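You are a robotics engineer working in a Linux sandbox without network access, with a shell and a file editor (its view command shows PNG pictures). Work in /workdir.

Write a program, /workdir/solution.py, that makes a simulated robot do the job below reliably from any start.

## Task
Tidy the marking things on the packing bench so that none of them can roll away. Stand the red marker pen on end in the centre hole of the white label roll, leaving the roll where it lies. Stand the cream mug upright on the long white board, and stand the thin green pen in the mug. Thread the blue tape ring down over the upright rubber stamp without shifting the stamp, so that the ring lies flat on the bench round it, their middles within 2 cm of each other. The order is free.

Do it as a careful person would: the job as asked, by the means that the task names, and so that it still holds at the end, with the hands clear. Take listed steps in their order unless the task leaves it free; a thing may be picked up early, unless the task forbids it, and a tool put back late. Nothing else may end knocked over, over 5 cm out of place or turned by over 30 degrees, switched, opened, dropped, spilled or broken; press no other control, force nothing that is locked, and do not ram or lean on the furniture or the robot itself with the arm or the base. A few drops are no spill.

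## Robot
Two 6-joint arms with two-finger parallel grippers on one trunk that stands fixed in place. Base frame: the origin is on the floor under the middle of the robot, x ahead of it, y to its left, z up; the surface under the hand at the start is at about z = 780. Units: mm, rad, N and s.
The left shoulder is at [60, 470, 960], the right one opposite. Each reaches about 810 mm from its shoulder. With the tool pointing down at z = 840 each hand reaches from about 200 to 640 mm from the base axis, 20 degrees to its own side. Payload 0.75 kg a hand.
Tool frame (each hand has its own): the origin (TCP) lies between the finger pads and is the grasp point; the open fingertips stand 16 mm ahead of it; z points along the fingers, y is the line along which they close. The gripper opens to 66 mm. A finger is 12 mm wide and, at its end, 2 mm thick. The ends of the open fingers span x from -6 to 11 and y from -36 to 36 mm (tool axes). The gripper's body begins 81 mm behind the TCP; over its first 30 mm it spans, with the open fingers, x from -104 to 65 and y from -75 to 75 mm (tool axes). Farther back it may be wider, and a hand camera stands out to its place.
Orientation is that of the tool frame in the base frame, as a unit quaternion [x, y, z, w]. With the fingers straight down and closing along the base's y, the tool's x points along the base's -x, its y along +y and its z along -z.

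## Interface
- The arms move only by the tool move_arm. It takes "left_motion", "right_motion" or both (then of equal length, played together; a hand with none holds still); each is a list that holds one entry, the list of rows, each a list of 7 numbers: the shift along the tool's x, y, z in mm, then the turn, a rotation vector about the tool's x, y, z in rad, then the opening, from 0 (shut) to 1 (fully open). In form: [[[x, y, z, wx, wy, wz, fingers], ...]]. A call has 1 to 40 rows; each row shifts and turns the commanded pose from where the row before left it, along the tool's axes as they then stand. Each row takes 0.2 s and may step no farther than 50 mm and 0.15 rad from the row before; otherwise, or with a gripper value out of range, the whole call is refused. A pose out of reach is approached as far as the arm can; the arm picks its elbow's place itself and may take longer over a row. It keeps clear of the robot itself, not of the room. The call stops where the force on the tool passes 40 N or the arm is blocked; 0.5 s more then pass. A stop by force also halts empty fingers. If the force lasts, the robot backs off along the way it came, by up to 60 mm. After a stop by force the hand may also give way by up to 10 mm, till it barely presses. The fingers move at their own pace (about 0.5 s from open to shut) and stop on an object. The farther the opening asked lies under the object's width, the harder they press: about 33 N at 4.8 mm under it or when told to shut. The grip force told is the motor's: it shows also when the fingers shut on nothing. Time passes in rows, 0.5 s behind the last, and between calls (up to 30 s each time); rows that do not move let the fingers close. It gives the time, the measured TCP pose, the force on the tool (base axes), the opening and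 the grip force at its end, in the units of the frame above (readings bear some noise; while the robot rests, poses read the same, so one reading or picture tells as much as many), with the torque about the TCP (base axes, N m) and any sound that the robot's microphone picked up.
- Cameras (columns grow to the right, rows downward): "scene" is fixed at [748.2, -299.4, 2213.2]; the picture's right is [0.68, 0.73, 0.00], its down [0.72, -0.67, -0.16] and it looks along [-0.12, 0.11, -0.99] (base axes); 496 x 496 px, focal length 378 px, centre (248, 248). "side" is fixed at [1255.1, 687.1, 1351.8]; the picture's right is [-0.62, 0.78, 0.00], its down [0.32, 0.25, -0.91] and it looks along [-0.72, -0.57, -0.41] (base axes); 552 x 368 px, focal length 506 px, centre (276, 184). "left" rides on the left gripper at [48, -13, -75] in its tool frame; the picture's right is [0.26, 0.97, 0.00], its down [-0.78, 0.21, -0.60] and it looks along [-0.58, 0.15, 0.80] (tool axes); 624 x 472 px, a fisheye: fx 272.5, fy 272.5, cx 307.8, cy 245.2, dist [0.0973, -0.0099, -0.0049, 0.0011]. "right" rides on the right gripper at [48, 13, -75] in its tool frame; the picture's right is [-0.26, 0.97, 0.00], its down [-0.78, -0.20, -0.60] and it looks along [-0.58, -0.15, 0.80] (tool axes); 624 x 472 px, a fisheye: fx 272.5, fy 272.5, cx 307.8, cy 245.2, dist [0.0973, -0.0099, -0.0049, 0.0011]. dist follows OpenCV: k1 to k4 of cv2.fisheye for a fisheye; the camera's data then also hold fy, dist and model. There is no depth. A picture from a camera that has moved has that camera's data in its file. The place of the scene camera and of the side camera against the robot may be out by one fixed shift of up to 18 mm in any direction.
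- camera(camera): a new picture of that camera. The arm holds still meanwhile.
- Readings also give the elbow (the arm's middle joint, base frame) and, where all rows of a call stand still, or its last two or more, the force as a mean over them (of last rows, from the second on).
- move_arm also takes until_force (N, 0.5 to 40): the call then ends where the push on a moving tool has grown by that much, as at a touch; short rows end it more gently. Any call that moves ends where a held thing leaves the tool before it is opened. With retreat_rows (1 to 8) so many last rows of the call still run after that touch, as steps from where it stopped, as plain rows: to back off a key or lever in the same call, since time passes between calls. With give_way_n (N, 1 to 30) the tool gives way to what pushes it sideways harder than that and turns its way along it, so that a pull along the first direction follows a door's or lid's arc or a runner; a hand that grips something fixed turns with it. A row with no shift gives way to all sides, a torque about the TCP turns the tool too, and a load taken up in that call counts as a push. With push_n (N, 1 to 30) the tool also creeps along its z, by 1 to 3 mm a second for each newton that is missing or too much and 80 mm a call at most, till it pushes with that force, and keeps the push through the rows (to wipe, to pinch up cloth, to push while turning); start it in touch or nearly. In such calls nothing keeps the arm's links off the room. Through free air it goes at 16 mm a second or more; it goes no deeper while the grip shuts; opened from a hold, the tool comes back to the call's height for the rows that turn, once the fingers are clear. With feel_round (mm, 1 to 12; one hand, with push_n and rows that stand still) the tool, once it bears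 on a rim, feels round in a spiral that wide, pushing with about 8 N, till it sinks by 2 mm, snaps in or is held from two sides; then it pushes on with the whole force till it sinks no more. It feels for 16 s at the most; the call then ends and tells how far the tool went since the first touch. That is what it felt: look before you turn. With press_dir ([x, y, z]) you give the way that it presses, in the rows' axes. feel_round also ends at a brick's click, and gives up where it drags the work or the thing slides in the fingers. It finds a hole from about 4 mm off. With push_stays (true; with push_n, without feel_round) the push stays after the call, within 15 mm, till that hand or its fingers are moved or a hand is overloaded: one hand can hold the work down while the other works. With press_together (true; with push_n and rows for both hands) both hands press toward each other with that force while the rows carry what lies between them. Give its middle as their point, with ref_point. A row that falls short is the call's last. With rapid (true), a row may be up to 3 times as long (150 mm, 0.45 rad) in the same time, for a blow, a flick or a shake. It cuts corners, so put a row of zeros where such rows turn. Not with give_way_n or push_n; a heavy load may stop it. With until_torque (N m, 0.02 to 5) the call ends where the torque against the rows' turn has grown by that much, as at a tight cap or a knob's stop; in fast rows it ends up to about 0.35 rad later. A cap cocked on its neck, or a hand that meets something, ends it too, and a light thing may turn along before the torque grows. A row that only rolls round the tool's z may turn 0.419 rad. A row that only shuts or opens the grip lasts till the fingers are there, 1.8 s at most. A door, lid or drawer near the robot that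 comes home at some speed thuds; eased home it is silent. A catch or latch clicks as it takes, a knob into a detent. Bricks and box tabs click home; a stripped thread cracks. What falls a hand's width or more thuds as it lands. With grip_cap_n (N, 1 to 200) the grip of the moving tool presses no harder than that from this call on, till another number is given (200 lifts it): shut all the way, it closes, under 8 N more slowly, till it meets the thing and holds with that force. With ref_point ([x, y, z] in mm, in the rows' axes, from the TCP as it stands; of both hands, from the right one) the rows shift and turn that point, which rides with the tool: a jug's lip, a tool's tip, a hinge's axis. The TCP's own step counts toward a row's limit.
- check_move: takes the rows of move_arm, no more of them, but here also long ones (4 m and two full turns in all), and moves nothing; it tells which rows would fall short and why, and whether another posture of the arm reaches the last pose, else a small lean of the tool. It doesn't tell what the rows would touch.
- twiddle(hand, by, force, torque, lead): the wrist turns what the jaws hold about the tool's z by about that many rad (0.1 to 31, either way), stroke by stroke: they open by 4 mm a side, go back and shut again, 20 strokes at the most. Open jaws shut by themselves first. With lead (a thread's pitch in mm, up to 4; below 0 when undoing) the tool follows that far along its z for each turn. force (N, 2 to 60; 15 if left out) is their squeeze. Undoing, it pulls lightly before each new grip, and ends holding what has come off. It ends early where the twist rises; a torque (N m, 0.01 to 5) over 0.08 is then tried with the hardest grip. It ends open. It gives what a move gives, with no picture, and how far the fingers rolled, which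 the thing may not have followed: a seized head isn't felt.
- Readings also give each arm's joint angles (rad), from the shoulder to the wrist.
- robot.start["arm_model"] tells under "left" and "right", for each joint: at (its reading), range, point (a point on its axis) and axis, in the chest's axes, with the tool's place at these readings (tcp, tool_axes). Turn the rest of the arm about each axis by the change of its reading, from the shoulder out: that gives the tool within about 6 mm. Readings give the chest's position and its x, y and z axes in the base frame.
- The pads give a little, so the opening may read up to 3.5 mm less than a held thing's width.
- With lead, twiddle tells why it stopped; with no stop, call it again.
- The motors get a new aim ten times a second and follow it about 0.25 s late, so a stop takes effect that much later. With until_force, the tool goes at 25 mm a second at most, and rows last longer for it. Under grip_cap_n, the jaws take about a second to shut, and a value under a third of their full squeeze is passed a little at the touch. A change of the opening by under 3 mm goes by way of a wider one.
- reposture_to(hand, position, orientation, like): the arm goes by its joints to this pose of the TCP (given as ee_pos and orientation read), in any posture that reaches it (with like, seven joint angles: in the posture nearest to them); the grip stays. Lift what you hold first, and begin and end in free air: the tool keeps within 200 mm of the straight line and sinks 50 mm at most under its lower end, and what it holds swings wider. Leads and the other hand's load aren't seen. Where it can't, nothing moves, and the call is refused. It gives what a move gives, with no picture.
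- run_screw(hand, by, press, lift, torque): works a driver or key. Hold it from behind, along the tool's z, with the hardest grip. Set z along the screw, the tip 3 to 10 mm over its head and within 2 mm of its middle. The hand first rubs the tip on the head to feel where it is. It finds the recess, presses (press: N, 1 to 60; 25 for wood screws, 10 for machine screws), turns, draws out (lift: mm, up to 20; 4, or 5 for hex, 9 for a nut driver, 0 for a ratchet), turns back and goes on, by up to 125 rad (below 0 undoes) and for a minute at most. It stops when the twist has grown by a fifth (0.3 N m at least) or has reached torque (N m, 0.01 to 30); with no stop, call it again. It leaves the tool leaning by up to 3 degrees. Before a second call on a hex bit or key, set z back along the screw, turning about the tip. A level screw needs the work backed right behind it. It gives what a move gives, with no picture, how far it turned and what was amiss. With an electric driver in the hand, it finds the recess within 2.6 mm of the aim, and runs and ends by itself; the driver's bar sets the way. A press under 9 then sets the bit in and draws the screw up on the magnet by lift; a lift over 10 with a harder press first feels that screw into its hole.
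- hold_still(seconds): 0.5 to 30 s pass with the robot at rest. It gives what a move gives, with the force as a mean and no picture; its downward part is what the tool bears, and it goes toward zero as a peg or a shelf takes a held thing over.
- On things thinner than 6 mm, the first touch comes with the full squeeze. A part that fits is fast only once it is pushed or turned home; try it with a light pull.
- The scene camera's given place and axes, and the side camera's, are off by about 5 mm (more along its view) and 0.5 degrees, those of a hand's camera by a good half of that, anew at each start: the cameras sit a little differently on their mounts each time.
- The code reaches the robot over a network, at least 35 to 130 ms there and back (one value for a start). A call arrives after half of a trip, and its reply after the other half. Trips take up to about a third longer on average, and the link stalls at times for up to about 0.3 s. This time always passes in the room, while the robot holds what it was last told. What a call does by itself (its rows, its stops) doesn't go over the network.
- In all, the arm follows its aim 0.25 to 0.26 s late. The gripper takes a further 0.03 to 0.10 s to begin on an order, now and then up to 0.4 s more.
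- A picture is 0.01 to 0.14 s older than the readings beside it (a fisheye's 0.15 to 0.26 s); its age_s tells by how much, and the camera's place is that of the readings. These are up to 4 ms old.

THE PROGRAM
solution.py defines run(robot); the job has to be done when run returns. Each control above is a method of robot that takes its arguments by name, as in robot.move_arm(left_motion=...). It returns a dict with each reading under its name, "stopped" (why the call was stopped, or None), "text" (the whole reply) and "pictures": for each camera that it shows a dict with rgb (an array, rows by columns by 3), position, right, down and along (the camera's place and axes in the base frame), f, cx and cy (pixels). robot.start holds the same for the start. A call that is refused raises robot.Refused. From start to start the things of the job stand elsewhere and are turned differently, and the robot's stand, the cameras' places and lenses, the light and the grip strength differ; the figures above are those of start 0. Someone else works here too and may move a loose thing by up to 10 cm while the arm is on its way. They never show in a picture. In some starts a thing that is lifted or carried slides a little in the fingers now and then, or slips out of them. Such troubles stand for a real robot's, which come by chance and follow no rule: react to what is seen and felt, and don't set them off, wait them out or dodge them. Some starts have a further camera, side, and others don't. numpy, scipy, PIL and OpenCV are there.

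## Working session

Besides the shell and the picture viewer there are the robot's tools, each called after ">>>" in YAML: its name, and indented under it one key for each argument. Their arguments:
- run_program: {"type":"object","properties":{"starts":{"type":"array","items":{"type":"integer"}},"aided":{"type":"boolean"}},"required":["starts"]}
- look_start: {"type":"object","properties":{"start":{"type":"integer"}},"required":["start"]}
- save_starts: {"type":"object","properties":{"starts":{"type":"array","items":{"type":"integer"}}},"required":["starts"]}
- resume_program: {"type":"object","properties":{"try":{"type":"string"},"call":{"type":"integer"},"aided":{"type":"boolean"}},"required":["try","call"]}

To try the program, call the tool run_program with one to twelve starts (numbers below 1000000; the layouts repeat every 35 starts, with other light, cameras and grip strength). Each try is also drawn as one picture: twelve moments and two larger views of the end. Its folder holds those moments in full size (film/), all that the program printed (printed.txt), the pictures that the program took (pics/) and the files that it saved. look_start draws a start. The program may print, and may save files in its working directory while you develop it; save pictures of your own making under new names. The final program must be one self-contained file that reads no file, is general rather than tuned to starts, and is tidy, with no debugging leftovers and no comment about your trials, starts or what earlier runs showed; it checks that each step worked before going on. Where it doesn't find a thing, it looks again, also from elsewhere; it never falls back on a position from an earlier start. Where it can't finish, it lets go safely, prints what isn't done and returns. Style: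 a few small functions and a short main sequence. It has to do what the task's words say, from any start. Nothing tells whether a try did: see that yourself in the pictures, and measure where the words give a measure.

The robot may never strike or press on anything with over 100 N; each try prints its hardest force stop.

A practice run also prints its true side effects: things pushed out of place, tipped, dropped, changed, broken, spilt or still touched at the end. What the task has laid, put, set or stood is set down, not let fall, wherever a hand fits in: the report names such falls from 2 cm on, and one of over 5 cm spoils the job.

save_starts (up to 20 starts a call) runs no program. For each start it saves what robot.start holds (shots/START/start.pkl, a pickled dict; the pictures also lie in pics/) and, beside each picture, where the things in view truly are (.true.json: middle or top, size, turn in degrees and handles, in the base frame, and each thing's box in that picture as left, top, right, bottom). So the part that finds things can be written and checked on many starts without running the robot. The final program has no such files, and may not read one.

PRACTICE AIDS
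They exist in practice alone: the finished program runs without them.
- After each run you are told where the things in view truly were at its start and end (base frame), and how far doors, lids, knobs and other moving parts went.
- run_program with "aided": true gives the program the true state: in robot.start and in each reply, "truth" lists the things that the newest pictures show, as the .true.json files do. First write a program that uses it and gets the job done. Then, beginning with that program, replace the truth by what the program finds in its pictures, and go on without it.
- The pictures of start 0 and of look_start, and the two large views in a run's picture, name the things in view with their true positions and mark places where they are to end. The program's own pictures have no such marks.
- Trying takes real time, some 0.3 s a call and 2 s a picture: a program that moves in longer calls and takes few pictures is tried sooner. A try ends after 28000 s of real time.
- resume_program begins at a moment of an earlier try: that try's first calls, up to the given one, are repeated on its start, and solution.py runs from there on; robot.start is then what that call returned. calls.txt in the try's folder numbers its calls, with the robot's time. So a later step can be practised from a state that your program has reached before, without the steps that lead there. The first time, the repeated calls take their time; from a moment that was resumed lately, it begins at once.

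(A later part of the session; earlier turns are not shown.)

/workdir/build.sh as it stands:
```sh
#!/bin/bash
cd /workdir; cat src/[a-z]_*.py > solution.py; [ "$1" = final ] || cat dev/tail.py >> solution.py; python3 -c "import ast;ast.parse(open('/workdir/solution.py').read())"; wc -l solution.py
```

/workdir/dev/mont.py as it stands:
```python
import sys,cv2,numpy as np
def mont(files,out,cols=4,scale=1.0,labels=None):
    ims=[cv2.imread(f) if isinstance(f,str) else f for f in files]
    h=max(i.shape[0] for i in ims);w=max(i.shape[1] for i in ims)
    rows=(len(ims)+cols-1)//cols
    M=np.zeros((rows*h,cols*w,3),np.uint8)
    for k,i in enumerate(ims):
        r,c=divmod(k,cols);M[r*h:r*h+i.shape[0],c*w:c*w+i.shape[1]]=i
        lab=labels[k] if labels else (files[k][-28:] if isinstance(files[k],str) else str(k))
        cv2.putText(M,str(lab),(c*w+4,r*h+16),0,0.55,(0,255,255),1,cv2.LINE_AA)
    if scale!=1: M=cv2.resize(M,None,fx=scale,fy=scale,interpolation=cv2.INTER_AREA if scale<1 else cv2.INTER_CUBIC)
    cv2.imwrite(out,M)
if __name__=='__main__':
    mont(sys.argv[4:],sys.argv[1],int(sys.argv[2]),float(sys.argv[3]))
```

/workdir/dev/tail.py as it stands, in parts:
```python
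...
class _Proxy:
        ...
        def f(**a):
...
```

```bash
cd /workdir; ./build.sh final; cp -r src src_v11; cp solution.py /tmp/final_v11.py; ls runs | sed 's/.*start//' | sort -n | uniq | tr '\n' ' '; echo; ls shots | sort -n | tr '\n' ' '; grep -c "truth\|_L\[" solution.py
```

```text
1346 solution.py
0 1 2 3 4 5 6 7 8 9 10 11 12 13 14 15 16 17 18 19 20 21 22 23 24 25 26 27 28 29 35 36 37 38 39 40 41 42 43 44 45 46 47 48 49 50 51 52 53 54 55 56 57 58 59 60 61 62 63 64 70 71 72 73 74 75 76 77 78 79 80 81 82 83 84 85 86 87 88 89 90 91 92 93 94 95 96 97 98 99 105 106 107 108 109 110 111 112 113 114 115 116 117 118 119 120 121 122 123 124 
0 1 2 3 4 5 6 7 8 9 10 11 12 13 14 15 16 17 18 19 36 41 42 43 44 45 46 47 48 49 50 51 52 53 54 70 71 72 73 74 0
```

>>> run_program:
  starts: [30,31,32,33,34,1005,1011,1013,1014,1032]

```text
start 30: the program ran to its end; ended at 235 s after 114 calls; force stops 0; side effects: none; picture: runs/045_start30/film.png
truly, at the start (base frame, mm): marker pen middle [409.0, 245.0, 789.0], turned 37.0 degrees; large label roll middle [364.0, 92.0, 801.0], turned -97.0 degrees; mug middle [359.0, 375.0, 827.0], turned 14.0 degrees; stop board middle [738.0, 119.0, 789.0], turned -163.0 degrees; pen middle [256.0, -74.0, 785.0], turned -30.0 degrees; masking tape middle [281.0, -335.0, 792.0], turned 1.0 degrees; packing bench top top [550.0, -390.0, 780.0], turned -90.0 degrees; rubber stamp middle [423.0, -177.0, 819.0], turned -90.0 degrees; backing paper strip middle [485.0, 50.0, 780.0], its own corners [[457.0, 132.0, 780.0], [484.0, -36.0, 781.0], [513.0, -32.0, 781.0], [487.0, 136.0, 780.0]], 100% lying open
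truly, at the end (base frame, mm): marker pen middle [366.0, 94.0, 847.0], turned -126.0 degrees; large label roll middle [364.0, 92.0, 801.0], turned -97.0 degrees; mug middle [718.0, 209.0, 845.0], turned -72.0 degrees; stop board middle [738.0, 119.0, 789.0], turned -163.0 degrees; pen middle [729.0, 214.0, 870.0], turned 146.0 degrees; masking tape middle [423.0, -178.0, 792.0], turned 47.0 degrees; packing bench top top [550.0, -390.0, 780.0], turned -90.0 degrees; paper scrap middle [469.0, -768.0, 780.0], turned -90.0 degrees
truly, parts that move: bulb box flap turns from 0 (shut) to 150 (open) degrees: 0 at the start, 0 to 0 on the way, 0 at the end; bulb box flap turns from 0 (shut) to 150 (open) degrees: 0 at the start, 0 to 0 on the way, 0 at the end; bulb box flap turns from 0 (shut) to 150 (open) degrees: 0 at the start, 0 to 0 on the way, 0 at the end

start 31: the program ran to its end; ended at 216 s after 105 calls; force stops 0; side effects: none; picture: runs/045_start31/film.png
truly, at the start (base frame, mm): marker pen middle [314.0, 195.0, 789.0], turned 4.0 degrees; large label roll middle [374.0, 88.0, 801.0], turned -59.0 degrees; mug middle [400.0, 433.0, 827.0], turned 175.0 degrees; stop board middle [695.0, 153.0, 789.0], turned 146.0 degrees; pen middle [252.0, 43.0, 785.0], turned 82.0 degrees; masking tape middle [261.0, -294.0, 792.0], turned -176.0 degrees; packing bench top top [550.0, -390.0, 780.0], turned -90.0 degrees; rubber stamp middle [303.0, -176.0, 819.0], turned -90.0 degrees; backing paper strip middle [485.0, 50.0, 780.0], its own corners [[457.0, 132.0, 780.0], [484.0, -36.0, 781.0], [513.0, -32.0, 781.0], [487.0, 136.0, 780.0]], 100% lying open
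truly, at the end (base frame, mm): marker pen middle [376.0, 89.0, 847.0], turned -121.0 degrees; large label roll middle [374.0, 88.0, 801.0], turned -59.0 degrees; mug middle [653.0, 100.0, 844.0], turned 42.0 degrees; stop board middle [695.0, 153.0, 789.0], turned 146.0 degrees; pen middle [631.0, 83.0, 862.0], turned -167.0 degrees; masking tape middle [304.0, -175.0, 792.0], turned -155.0 degrees; packing bench top top [550.0, -390.0, 780.0], turned -90.0 degrees
truly, parts that move: bulb box flap turns from 0 (shut) to 150 (open) degrees: 0 at the start, 0 to 0 on the way, 0 at the end; bulb box flap turns from 0 (shut) to 150 (open) degrees: 0 at the start, 0 to 0 on the way, 0 at the end; bulb box flap turns from 0 (shut) to 150 (open) degrees: 0 at the start, 0 to 0 on the way, 0 at the end; bulb box flap turns from 0 (shut) to 150 (open) degrees: 0 at the start, 0 to 0 on the way, 0 at the end

start 32: the program ran to its end; ended at 222 s after 108 calls; force stops 0; side effects: none; picture: runs/045_start32/film.png
truly, at the start (base frame, mm): marker pen middle [281.0, 184.0, 789.0], turned 131.0 degrees; large label roll middle [398.0, 172.0, 801.0], turned -97.0 degrees; mug middle [392.0, 379.0, 827.0], turned 117.0 degrees; stop board middle [796.0, 340.0, 789.0], turned 91.0 degrees; pen middle [299.0, 13.0, 785.0], turned 148.0 degrees; masking tape middle [269.0, -178.0, 792.0], turned -27.0 degrees; packing bench top top [550.0, -290.0, 780.0], turned -90.0 degrees; paper scrap middle [469.0, -668.0, 780.0], turned -90.0 degrees; backing paper strip middle [485.0, 150.0, 780.0], its own corners [[457.0, 232.0, 780.0], [484.0, 64.0, 781.0], [513.0, 68.0, 781.0], [487.0, 236.0, 780.0]], 100% lying open
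truly, at the end (base frame, mm): marker pen middle [393.0, 169.0, 847.0], turned -101.0 degrees; large label roll middle [397.0, 171.0, 801.0], turned -97.0 degrees; mug middle [692.0, 350.0, 844.0], turned 55.0 degrees; stop board middle [796.0, 340.0, 789.0], turned 91.0 degrees; pen middle [680.0, 312.0, 870.0], turned -96.0 degrees; masking tape middle [472.0, -16.0, 792.0], turned -84.0 degrees; packing bench top top [550.0, -290.0, 780.0], turned -90.0 degrees; paper scrap middle [469.0, -668.0, 780.0], turned -90.0 degrees
truly, parts that move: bulb box flap turns from 0 (shut) to 150 (open) degrees: 0 at the start, 0 to 0 on the way, 0 at the end; bulb box flap turns from 0 (shut) to 150 (open) degrees: 0 at the start, 0 to 0 on the way, 0 at the end; bulb box flap turns from 0 (shut) to 150 (open) degrees: 0 at the start, 0 to 0 on the way, 0 at the end; bulb box flap turns from 0 (shut) to 150 (open) degrees: 0 at the start, 0 to 0 on the way, 0 at the end; bulb box flap turns from 0 (shut) to 150 (open) degrees: 0 at the start, 0 to 0 on the way, 0 at the end

start 33: the program ran to its end; ended at 231 s after 106 calls; force stops 0; side effects: none; picture: runs/045_start33/film.png
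truly, at the start (base frame, mm): marker pen middle [315.0, 199.0, 789.0], turned -22.0 degrees; large label roll middle [384.0, 60.0, 801.0], turned -173.0 degrees; mug middle [322.0, 348.0, 827.0], turned -169.0 degrees; stop board middle [764.0, 210.0, 789.0], turned -102.0 degrees; pen middle [276.0, -94.0, 785.0], turned 97.0 degrees; masking tape middle [313.0, -312.0, 792.0], turned 63.0 degrees; packing bench top top [550.0, -390.0, 780.0], turned -90.0 degrees; rubber stamp middle [487.0, -122.0, 819.0], turned -90.0 degrees; backing paper strip middle [485.0, 50.0, 780.0], its own corners [[457.0, 132.0, 780.0], [484.0, -36.0, 781.0], [513.0, -32.0, 781.0], [487.0, 136.0, 780.0]], 100% lying open
truly, at the end (base frame, mm): marker pen middle [385.0, 61.0, 847.0], turned -115.0 degrees; large label roll middle [384.0, 60.0, 801.0], turned -173.0 degrees; mug middle [653.0, 216.0, 844.0], turned -84.0 degrees; stop board middle [764.0, 210.0, 789.0], turned -102.0 degrees; pen middle [637.0, 217.0, 870.0], turned -144.0 degrees; masking tape middle [488.0, -121.0, 792.0], turned -17.0 degrees; packing bench top top [550.0, -390.0, 780.0], turned -90.0 degrees
truly, parts that move: bulb box flap turns from 0 (shut) to 150 (open) degrees: 0 at the start, 0 to 0 on the way, 0 at the end; bulb box flap turns from 0 (shut) to 150 (open) degrees: 0 at the start, 0 to 0 on the way, 0 at the end; bulb box flap turns from 0 (shut) to 150 (open) degrees: 0 at the start, 0 to 0 on the way, 0 at the end; bulb box flap turns from 0 (shut) to 150 (open) degrees: 0 at the start, 0 to 0 on the way, 0 at the end; bulb box flap turns from 0 (shut) to 150 (open) degrees: 0 at the start, 0 to 0 on the way, 0 at the end

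start 34: the program ran to its end; ended at 1313 s after 379 calls; force stops 0; side effects: mug tipped; picture: runs/045_start34/film.png
truly, at the start (base frame, mm): marker pen middle [349.0, 164.0, 789.0], turned 102.0 degrees; large label roll middle [449.0, 80.0, 801.0], turned -102.0 degrees; mug middle [467.0, 286.0, 827.0], turned 91.0 degrees; stop board middle [770.0, 224.0, 789.0], turned -107.0 degrees; pen middle [296.0, 75.0, 785.0], turned -180.0 degrees; masking tape middle [321.0, -107.0, 792.0], turned -76.0 degrees; packing bench top top [600.0, -390.0, 780.0], turned -90.0 degrees; rubber stamp middle [515.0, -141.0, 819.0], turned -90.0 degrees; backing paper strip middle [535.0, 50.0, 780.0], its own corners [[507.0, 132.0, 780.0], [534.0, -36.0, 781.0], [563.0, -32.0, 781.0], [537.0, 136.0, 780.0]], 100% lying open
truly, at the end (base frame, mm): marker pen middle [446.0, 78.0, 847.0], turned 0.0 degrees; large label roll middle [449.0, 80.0, 801.0], turned -102.0 degrees; mug middle [538.0, 294.0, 815.0], turned 113.0 degrees; stop board middle [770.0, 224.0, 789.0], turned -107.0 degrees; pen middle [296.0, 75.0, 785.0], turned -180.0 degrees; masking tape middle [516.0, -141.0, 792.0], turned -112.0 degrees; packing bench top top [600.0, -390.0, 780.0], turned -90.0 degrees; paper scrap middle [519.0, -768.0, 780.0], turned -90.0 degrees
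truly, parts that move: bulb box flap turns from 0 (shut) to 150 (open) degrees: 0 at the start, 0 to 0 on the way, 0 at the end; bulb box flap turns from 0 (shut) to 150 (open) degrees: 0 at the start, 0 to 0 on the way, 0 at the end; bulb box flap turns from 0 (shut) to 150 (open) degrees: 0 at the start, 0 to 0 on the way, 0 at the end
While trying to stand the mug on the board: the left arm stopped in row 10 (left hand): the held thing left the tool; the commanded pose is now the measured one
While trying to stand the mug on the board: the hand gets no hold of the mug
While trying to stand the mug on the board: the hand gets no hold of the mug
While trying to stand the mug on the board: the hand gets no hold of the mug
While trying to stand the mug on the board: the hand gets no hold of the mug
While trying to stand the mug on the board: the hand gets no hold of the mug
Not done: stand the mug on the board
Not done: stand the pen in the mug

start 1005: the program ran to its end; ended at 268 s after 128 calls; force stops 0; side effects: none; picture: runs/045_start1005/film.png
truly, at the start (base frame, mm): marker pen middle [294.0, 229.0, 789.0], turned 42.0 degrees; large label roll middle [283.0, 48.0, 801.0], turned 100.0 degrees; mug middle [431.0, 244.0, 827.0], turned 101.0 degrees; stop board middle [755.0, 158.0, 788.0], turned 93.0 degrees; pen middle [270.0, -50.0, 785.0], turned 0.0 degrees; masking tape middle [364.0, -145.0, 792.0], turned 154.0 degrees; packing bench top top [550.0, -440.0, 780.0], turned -90.0 degrees; backing paper strip middle [485.0, 0.0, 780.0], its own corners [[457.0, 82.0, 780.0], [484.0, -86.0, 781.0], [513.0, -82.0, 781.0], [487.0, 86.0, 780.0]], 100% lying open; rubber stamp middle [468.0, -248.0, 819.0], turned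 -90.0 degrees
truly, at the end (base frame, mm): marker pen middle [282.0, 53.0, 847.0], turned -131.0 degrees; large label roll middle [283.0, 48.0, 801.0], turned 100.0 degrees; mug middle [621.0, 157.0, 843.0], turned 153.0 degrees; stop board middle [755.0, 158.0, 788.0], turned 93.0 degrees; pen middle [632.0, 143.0, 861.0], turned 72.0 degrees; masking tape middle [469.0, -247.0, 792.0], turned 114.0 degrees; packing bench top top [550.0, -440.0, 780.0], turned -90.0 degrees; rubber stamp middle [468.0, -248.0, 819.0], turned -90.0 degrees
truly, parts that move: bulb box flap turns from 0 (shut) to 150 (open) degrees: 0 at the start, 0 to 0 on the way, 0 at the end; bulb box flap turns from 0 (shut) to 150 (open) degrees: 0 at the start, 0 to 0 on the way, 0 at the end; bulb box flap turns from 0 (shut) to 150 (open) degrees: 0 at the start, 0 to 0 on the way, 0 at the end; bulb box flap turns from 0 (shut) to 150 (open) degrees: 0 at the start, 0 to 0 on the way, 0 at the end; bulb box flap turns from 0 (shut) to 150 (open) degrees: 0 at the start, 0 to 0 on the way, 0 at the end

start 1011: the program ran to its end; ended at 217 s after 103 calls; force stops 0; side effects: none; picture: runs/045_start1011/film.png
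truly, at the start (base frame, mm): marker pen middle [314.0, 195.0, 789.0], turned 4.0 degrees; large label roll middle [374.0, 88.0, 801.0], turned -59.0 degrees; mug middle [400.0, 433.0, 827.0], turned 175.0 degrees; stop board middle [695.0, 153.0, 789.0], turned 146.0 degrees; pen middle [252.0, 43.0, 785.0], turned 82.0 degrees; masking tape middle [261.0, -294.0, 792.0], turned -176.0 degrees; packing bench top top [550.0, -390.0, 780.0], turned -90.0 degrees; rubber stamp middle [303.0, -176.0, 819.0], turned -90.0 degrees; backing paper strip middle [485.0, 50.0, 780.0], its own corners [[457.0, 132.0, 780.0], [484.0, -36.0, 781.0], [513.0, -32.0, 781.0], [487.0, 136.0, 780.0]], 100% lying open
truly, at the end (base frame, mm): marker pen middle [376.0, 89.0, 847.0], turned -116.0 degrees; large label roll middle [374.0, 88.0, 801.0], turned -59.0 degrees; mug middle [664.0, 113.0, 844.0], turned 43.0 degrees; stop board middle [695.0, 153.0, 789.0], turned 146.0 degrees; pen middle [629.0, 93.0, 871.0], turned -162.0 degrees; masking tape middle [303.0, -177.0, 792.0], turned -86.0 degrees; packing bench top top [550.0, -390.0, 780.0], turned -90.0 degrees
truly, parts that move: bulb box flap turns from 0 (shut) to 150 (open) degrees: 0 at the start, 0 to 0 on the way, 0 at the end; bulb box flap turns from 0 (shut) to 150 (open) degrees: 0 at the start, 0 to 0 on the way, 0 at the end; bulb box flap turns from 0 (shut) to 150 (open) degrees: 0 at the start, 0 to 0 on the way, 0 at the end; bulb box flap turns from 0 (shut) to 150 (open) degrees: 0 at the start, 0 to 0 on the way, 0 at the end; bulb box flap turns from 0 (shut) to 150 (open) degrees: 0 at the start, 0 to 0 on the way, 0 at the end

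start 1013: the program ran to its end; ended at 222 s after 108 calls; force stops 0; side effects: none; picture: runs/045_start1013/film.png
truly, at the start (base frame, mm): marker pen middle [315.0, 199.0, 789.0], turned -22.0 degrees; large label roll middle [384.0, 60.0, 801.0], turned -173.0 degrees; mug middle [322.0, 348.0, 827.0], turned -169.0 degrees; stop board middle [764.0, 210.0, 789.0], turned -103.0 degrees; pen middle [276.0, -94.0, 785.0], turned 97.0 degrees; masking tape middle [313.0, -312.0, 792.0], turned 63.0 degrees; packing bench top top [550.0, -390.0, 780.0], turned -90.0 degrees; rubber stamp middle [487.0, -122.0, 819.0], turned -90.0 degrees; backing paper strip middle [485.0, 50.0, 780.0], its own corners [[457.0, 132.0, 780.0], [484.0, -36.0, 781.0], [513.0, -32.0, 781.0], [487.0, 136.0, 780.0]], 100% lying open
truly, at the end (base frame, mm): marker pen middle [385.0, 60.0, 847.0], turned -116.0 degrees; large label roll middle [384.0, 60.0, 801.0], turned -173.0 degrees; mug middle [654.0, 219.0, 844.0], turned -83.0 degrees; stop board middle [764.0, 210.0, 789.0], turned -103.0 degrees; pen middle [636.0, 220.0, 870.0], turned -150.0 degrees; masking tape middle [488.0, -121.0, 792.0], turned 9.0 degrees; packing bench top top [550.0, -390.0, 780.0], turned -90.0 degrees
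truly, parts that move: bulb box flap turns from 0 (shut) to 150 (open) degrees: 0 at the start, 0 to 0 on the way, 0 at the end; bulb box flap turns from 0 (shut) to 150 (open) degrees: 0 at the start, 0 to 0 on the way, 0 at the end; bulb box flap turns from 0 (shut) to 150 (open) degrees: 0 at the start, 0 to 0 on the way, 0 at the end; bulb box flap turns from 0 (shut) to 150 (open) degrees: 0 at the start, 0 to 0 on the way, 0 at the end; bulb box flap turns from 0 (shut) to 150 (open) degrees: 0 at the start, 0 to 0 on the way, 0 at the end

start 1014: the program ran to its end; ended at 215 s after 100 calls; force stops 0; side effects: none; picture: runs/045_start1014/film.png
truly, at the start (base frame, mm): marker pen middle [349.0, 164.0, 789.0], turned 102.0 degrees; large label roll middle [449.0, 80.0, 801.0], turned -102.0 degrees; mug middle [467.0, 286.0, 827.0], turned 91.0 degrees; stop board middle [770.0, 224.0, 789.0], turned -107.0 degrees; pen middle [296.0, 75.0, 785.0], turned -180.0 degrees; masking tape middle [321.0, -107.0, 792.0], turned -76.0 degrees; packing bench top top [600.0, -390.0, 780.0], turned -90.0 degrees; rubber stamp middle [515.0, -141.0, 819.0], turned -90.0 degrees; backing paper strip middle [535.0, 50.0, 780.0], its own corners [[507.0, 132.0, 780.0], [534.0, -36.0, 781.0], [563.0, -32.0, 781.0], [537.0, 136.0, 780.0]], 100% lying open
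truly, at the end (base frame, mm): marker pen middle [447.0, 80.0, 847.0], turned -1.0 degrees; large label roll middle [449.0, 80.0, 801.0], turned -102.0 degrees; mug middle [647.0, 269.0, 845.0], turned 131.0 degrees; stop board middle [770.0, 224.0, 789.0], turned -107.0 degrees; pen middle [664.0, 232.0, 871.0], turned -73.0 degrees; masking tape middle [516.0, -140.0, 792.0], turned -131.0 degrees; packing bench top top [600.0, -390.0, 780.0], turned -90.0 degrees; paper scrap middle [519.0, -768.0, 780.0], turned -90.0 degrees
truly, parts that move: bulb box flap turns from 0 (shut) to 150 (open) degrees: 0 at the start, 0 to 0 on the way, 0 at the end; bulb box flap turns from 0 (shut) to 150 (open) degrees: 0 at the start, 0 to 0 on the way, 0 at the end; bulb box flap turns from 0 (shut) to 150 (open) degrees: 0 at the start, 0 to 0 on the way, 0 at the end; bulb box flap turns from 0 (shut) to 150 (open) degrees: 0 at the start, 0 to 0 on the way, 0 at the end

start 1032: the program ran to its end; ended at 285 s after 128 calls; force stops 0; side effects: none; picture: runs/045_start1032/film.png
truly, at the start (base frame, mm): marker pen middle [245.0, 282.0, 789.0], turned 130.0 degrees; large label roll middle [409.0, 44.0, 801.0], turned 1.0 degrees; mug middle [413.0, 417.0, 827.0], turned -24.0 degrees; stop board middle [729.0, 132.0, 789.0], turned -14.0 degrees; pen middle [280.0, 46.0, 785.0], turned 154.0 degrees; masking tape middle [295.0, -271.0, 792.0], turned -111.0 degrees; packing bench top top [550.0, -390.0, 780.0], turned -90.0 degrees; rubber stamp middle [452.0, -187.0, 819.0], turned -90.0 degrees; backing paper strip middle [485.0, 50.0, 780.0], its own corners [[457.0, 132.0, 780.0], [484.0, -36.0, 781.0], [513.0, -32.0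, 781.0], [487.0, 136.0, 780.0]], 100% lying open
truly, at the end (base frame, mm): marker pen middle [408.0, 43.0, 847.0], turned 17.0 degrees; large label roll middle [409.0, 44.0, 801.0], turned 1.0 degrees; mug middle [744.0, 228.0, 845.0], turned -91.0 degrees; stop board middle [729.0, 132.0, 789.0], turned -14.0 degrees; pen middle [738.0, 240.0, 862.0], turned 18.0 degrees; masking tape middle [452.0, -186.0, 792.0], turned -76.0 degrees; packing bench top top [550.0, -390.0, 780.0], turned -90.0 degrees
truly, parts that move: bulb box flap turns from 0 (shut) to 150 (open) degrees: 0 at the start, 0 to 0 on the way, 0 at the end; bulb box flap turns from 0 (shut) to 150 (open) degrees: 0 at the start, 0 to 0 on the way, 0 at the end; bulb box flap turns from 0 (shut) to 150 (open) degrees: 0 at the start, 0 to 0 on the way, 0 at the end; bulb box flap turns from 0 (shut) to 150 (open) degrees: 0 at the start, 0 to 0 on the way, 0 at the end
```

```bash
cd /workdir/dev; cat > pics.py <<'E'
"""pics.py RUN from to [scale]"""
from lib import *
fs=sorted(glob.glob(f'/workdir/runs/{sys.argv[1]}/pics/*.png'))[int(sys.argv[2]):int(sys.argv[3])]
mont([cv2.resize(cv2.imread(f),(624,472)) for f in fs],'/workdir/view/a.png',6,.45,[f.split('/')[-1] for f in fs])
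E
python3 pics.py 045_start34 4 28
```

```text
(no output)
```

View /workdir/view/a.png

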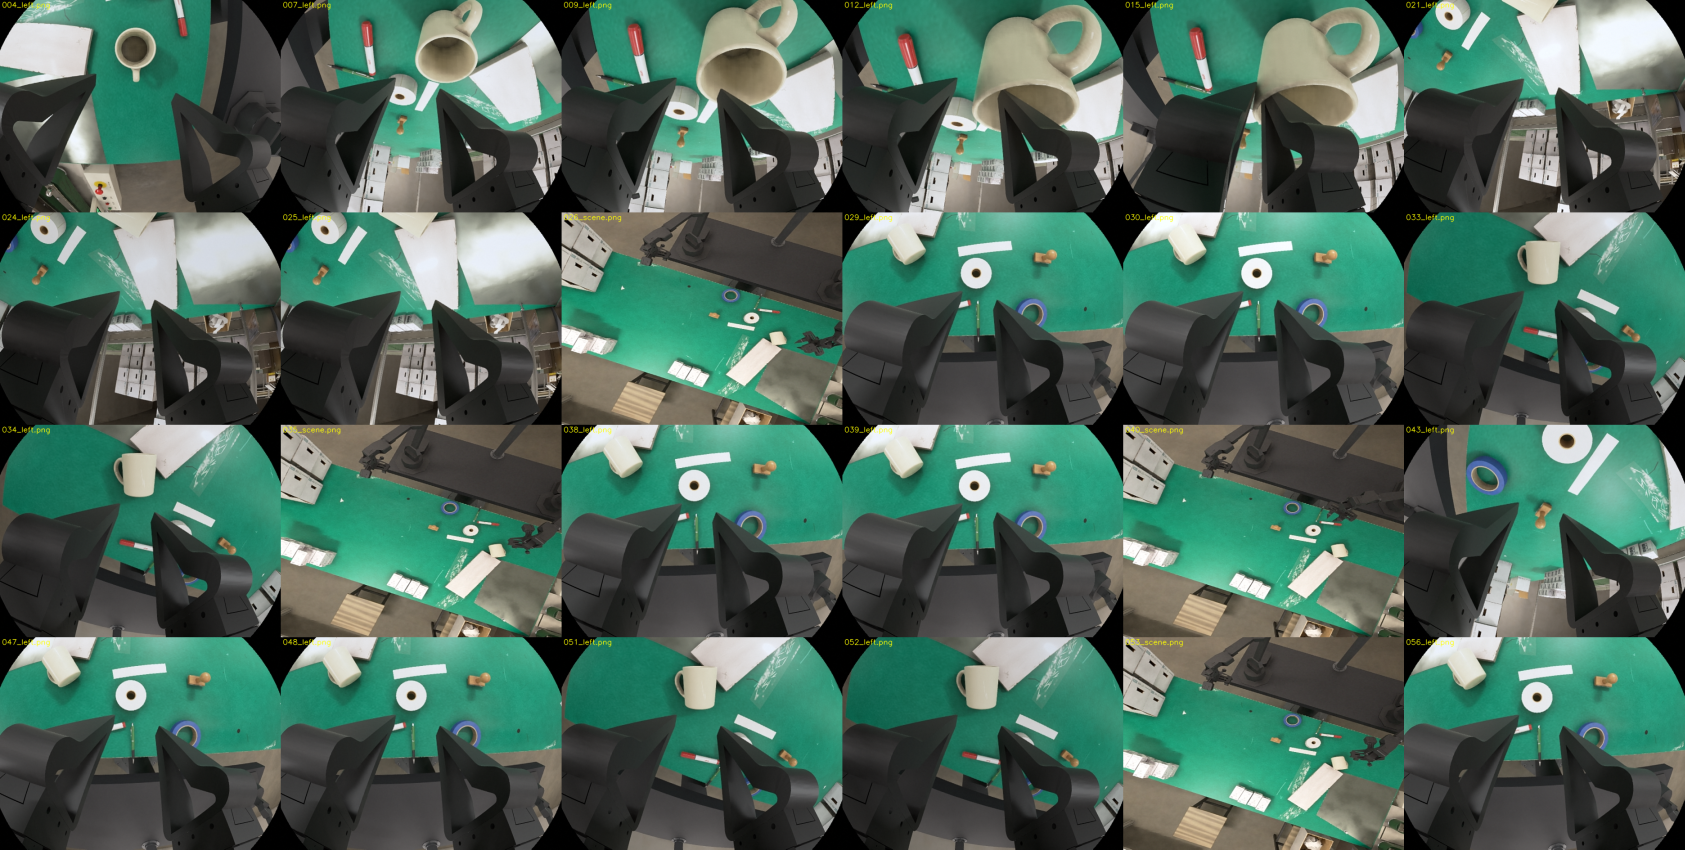

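```bash
cd /workdir; ls; ls src dev; cat build.sh; wc -l src/*; diff solution.py /tmp/final_v11.py && echo same
```

```text
build.sh
dev
pics
runs
shots
solution.py
src
src_v1
src_v11
src_v2
src_v3
src_v4
src_v5
src_v6
src_v7
src_v8
src_v9
start0
view
dev:
dbg.py
dims.py
drop.py
ed.py
errm.py
fing.py
fing2.py
fit_003_start0.pkl
fit_003_start35.pkl
fr.py
fr2.py
fr3.py
fr4.py
kin.py
lib.py
log.py
mkdrop.sh
mkrec.sh
mkres.sh
mont.py
par.sh
pen.py
pics.py
ra.py
res.py
rl.py
rq.py
sag.py
shape.py
summ.py
sysid.py
t_app.py
t_cover.py
t_crop.py
t_diag.py
t_far.py
t_held.py
t_held2.py
t_held3.py
t_heldstat.py
t_hyp.py
t_inmug.py
t_land.py
t_mask.py
t_merit.py
t_mugq.py
t_mugslide.py
t_onb_collect.py
t_penfind.py
t_plan.py
t_prep.py
t_prep2.py
t_rect.py
t_refind.py
t_seq.py
t_sight.py
t_start.py
t_why.py
tail.py
views.pkl
vis0.py
x.py

src:
a_geom.py
b_shapes.py
c_view.py
d_map.py
e_arm.py
f_plan.py
g_cell.py
h_work.py
#!/bin/bash
cd /workdir; cat src/[a-z]_*.py > solution.py; [ "$1" = final ] || cat dev/tail.py >> solution.py; python3 -c "import ast;ast.parse(open('/workdir/solution.py').read())"; wc -l solution.py
  129 src/a_geom.py
  194 src/b_shapes.py
  184 src/c_view.py
  210 src/d_map.py
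   99 src/e_arm.py
  162 src/f_plan.py
  129 src/g_cell.py
  239 src/h_work.py
 1346 total
same
```

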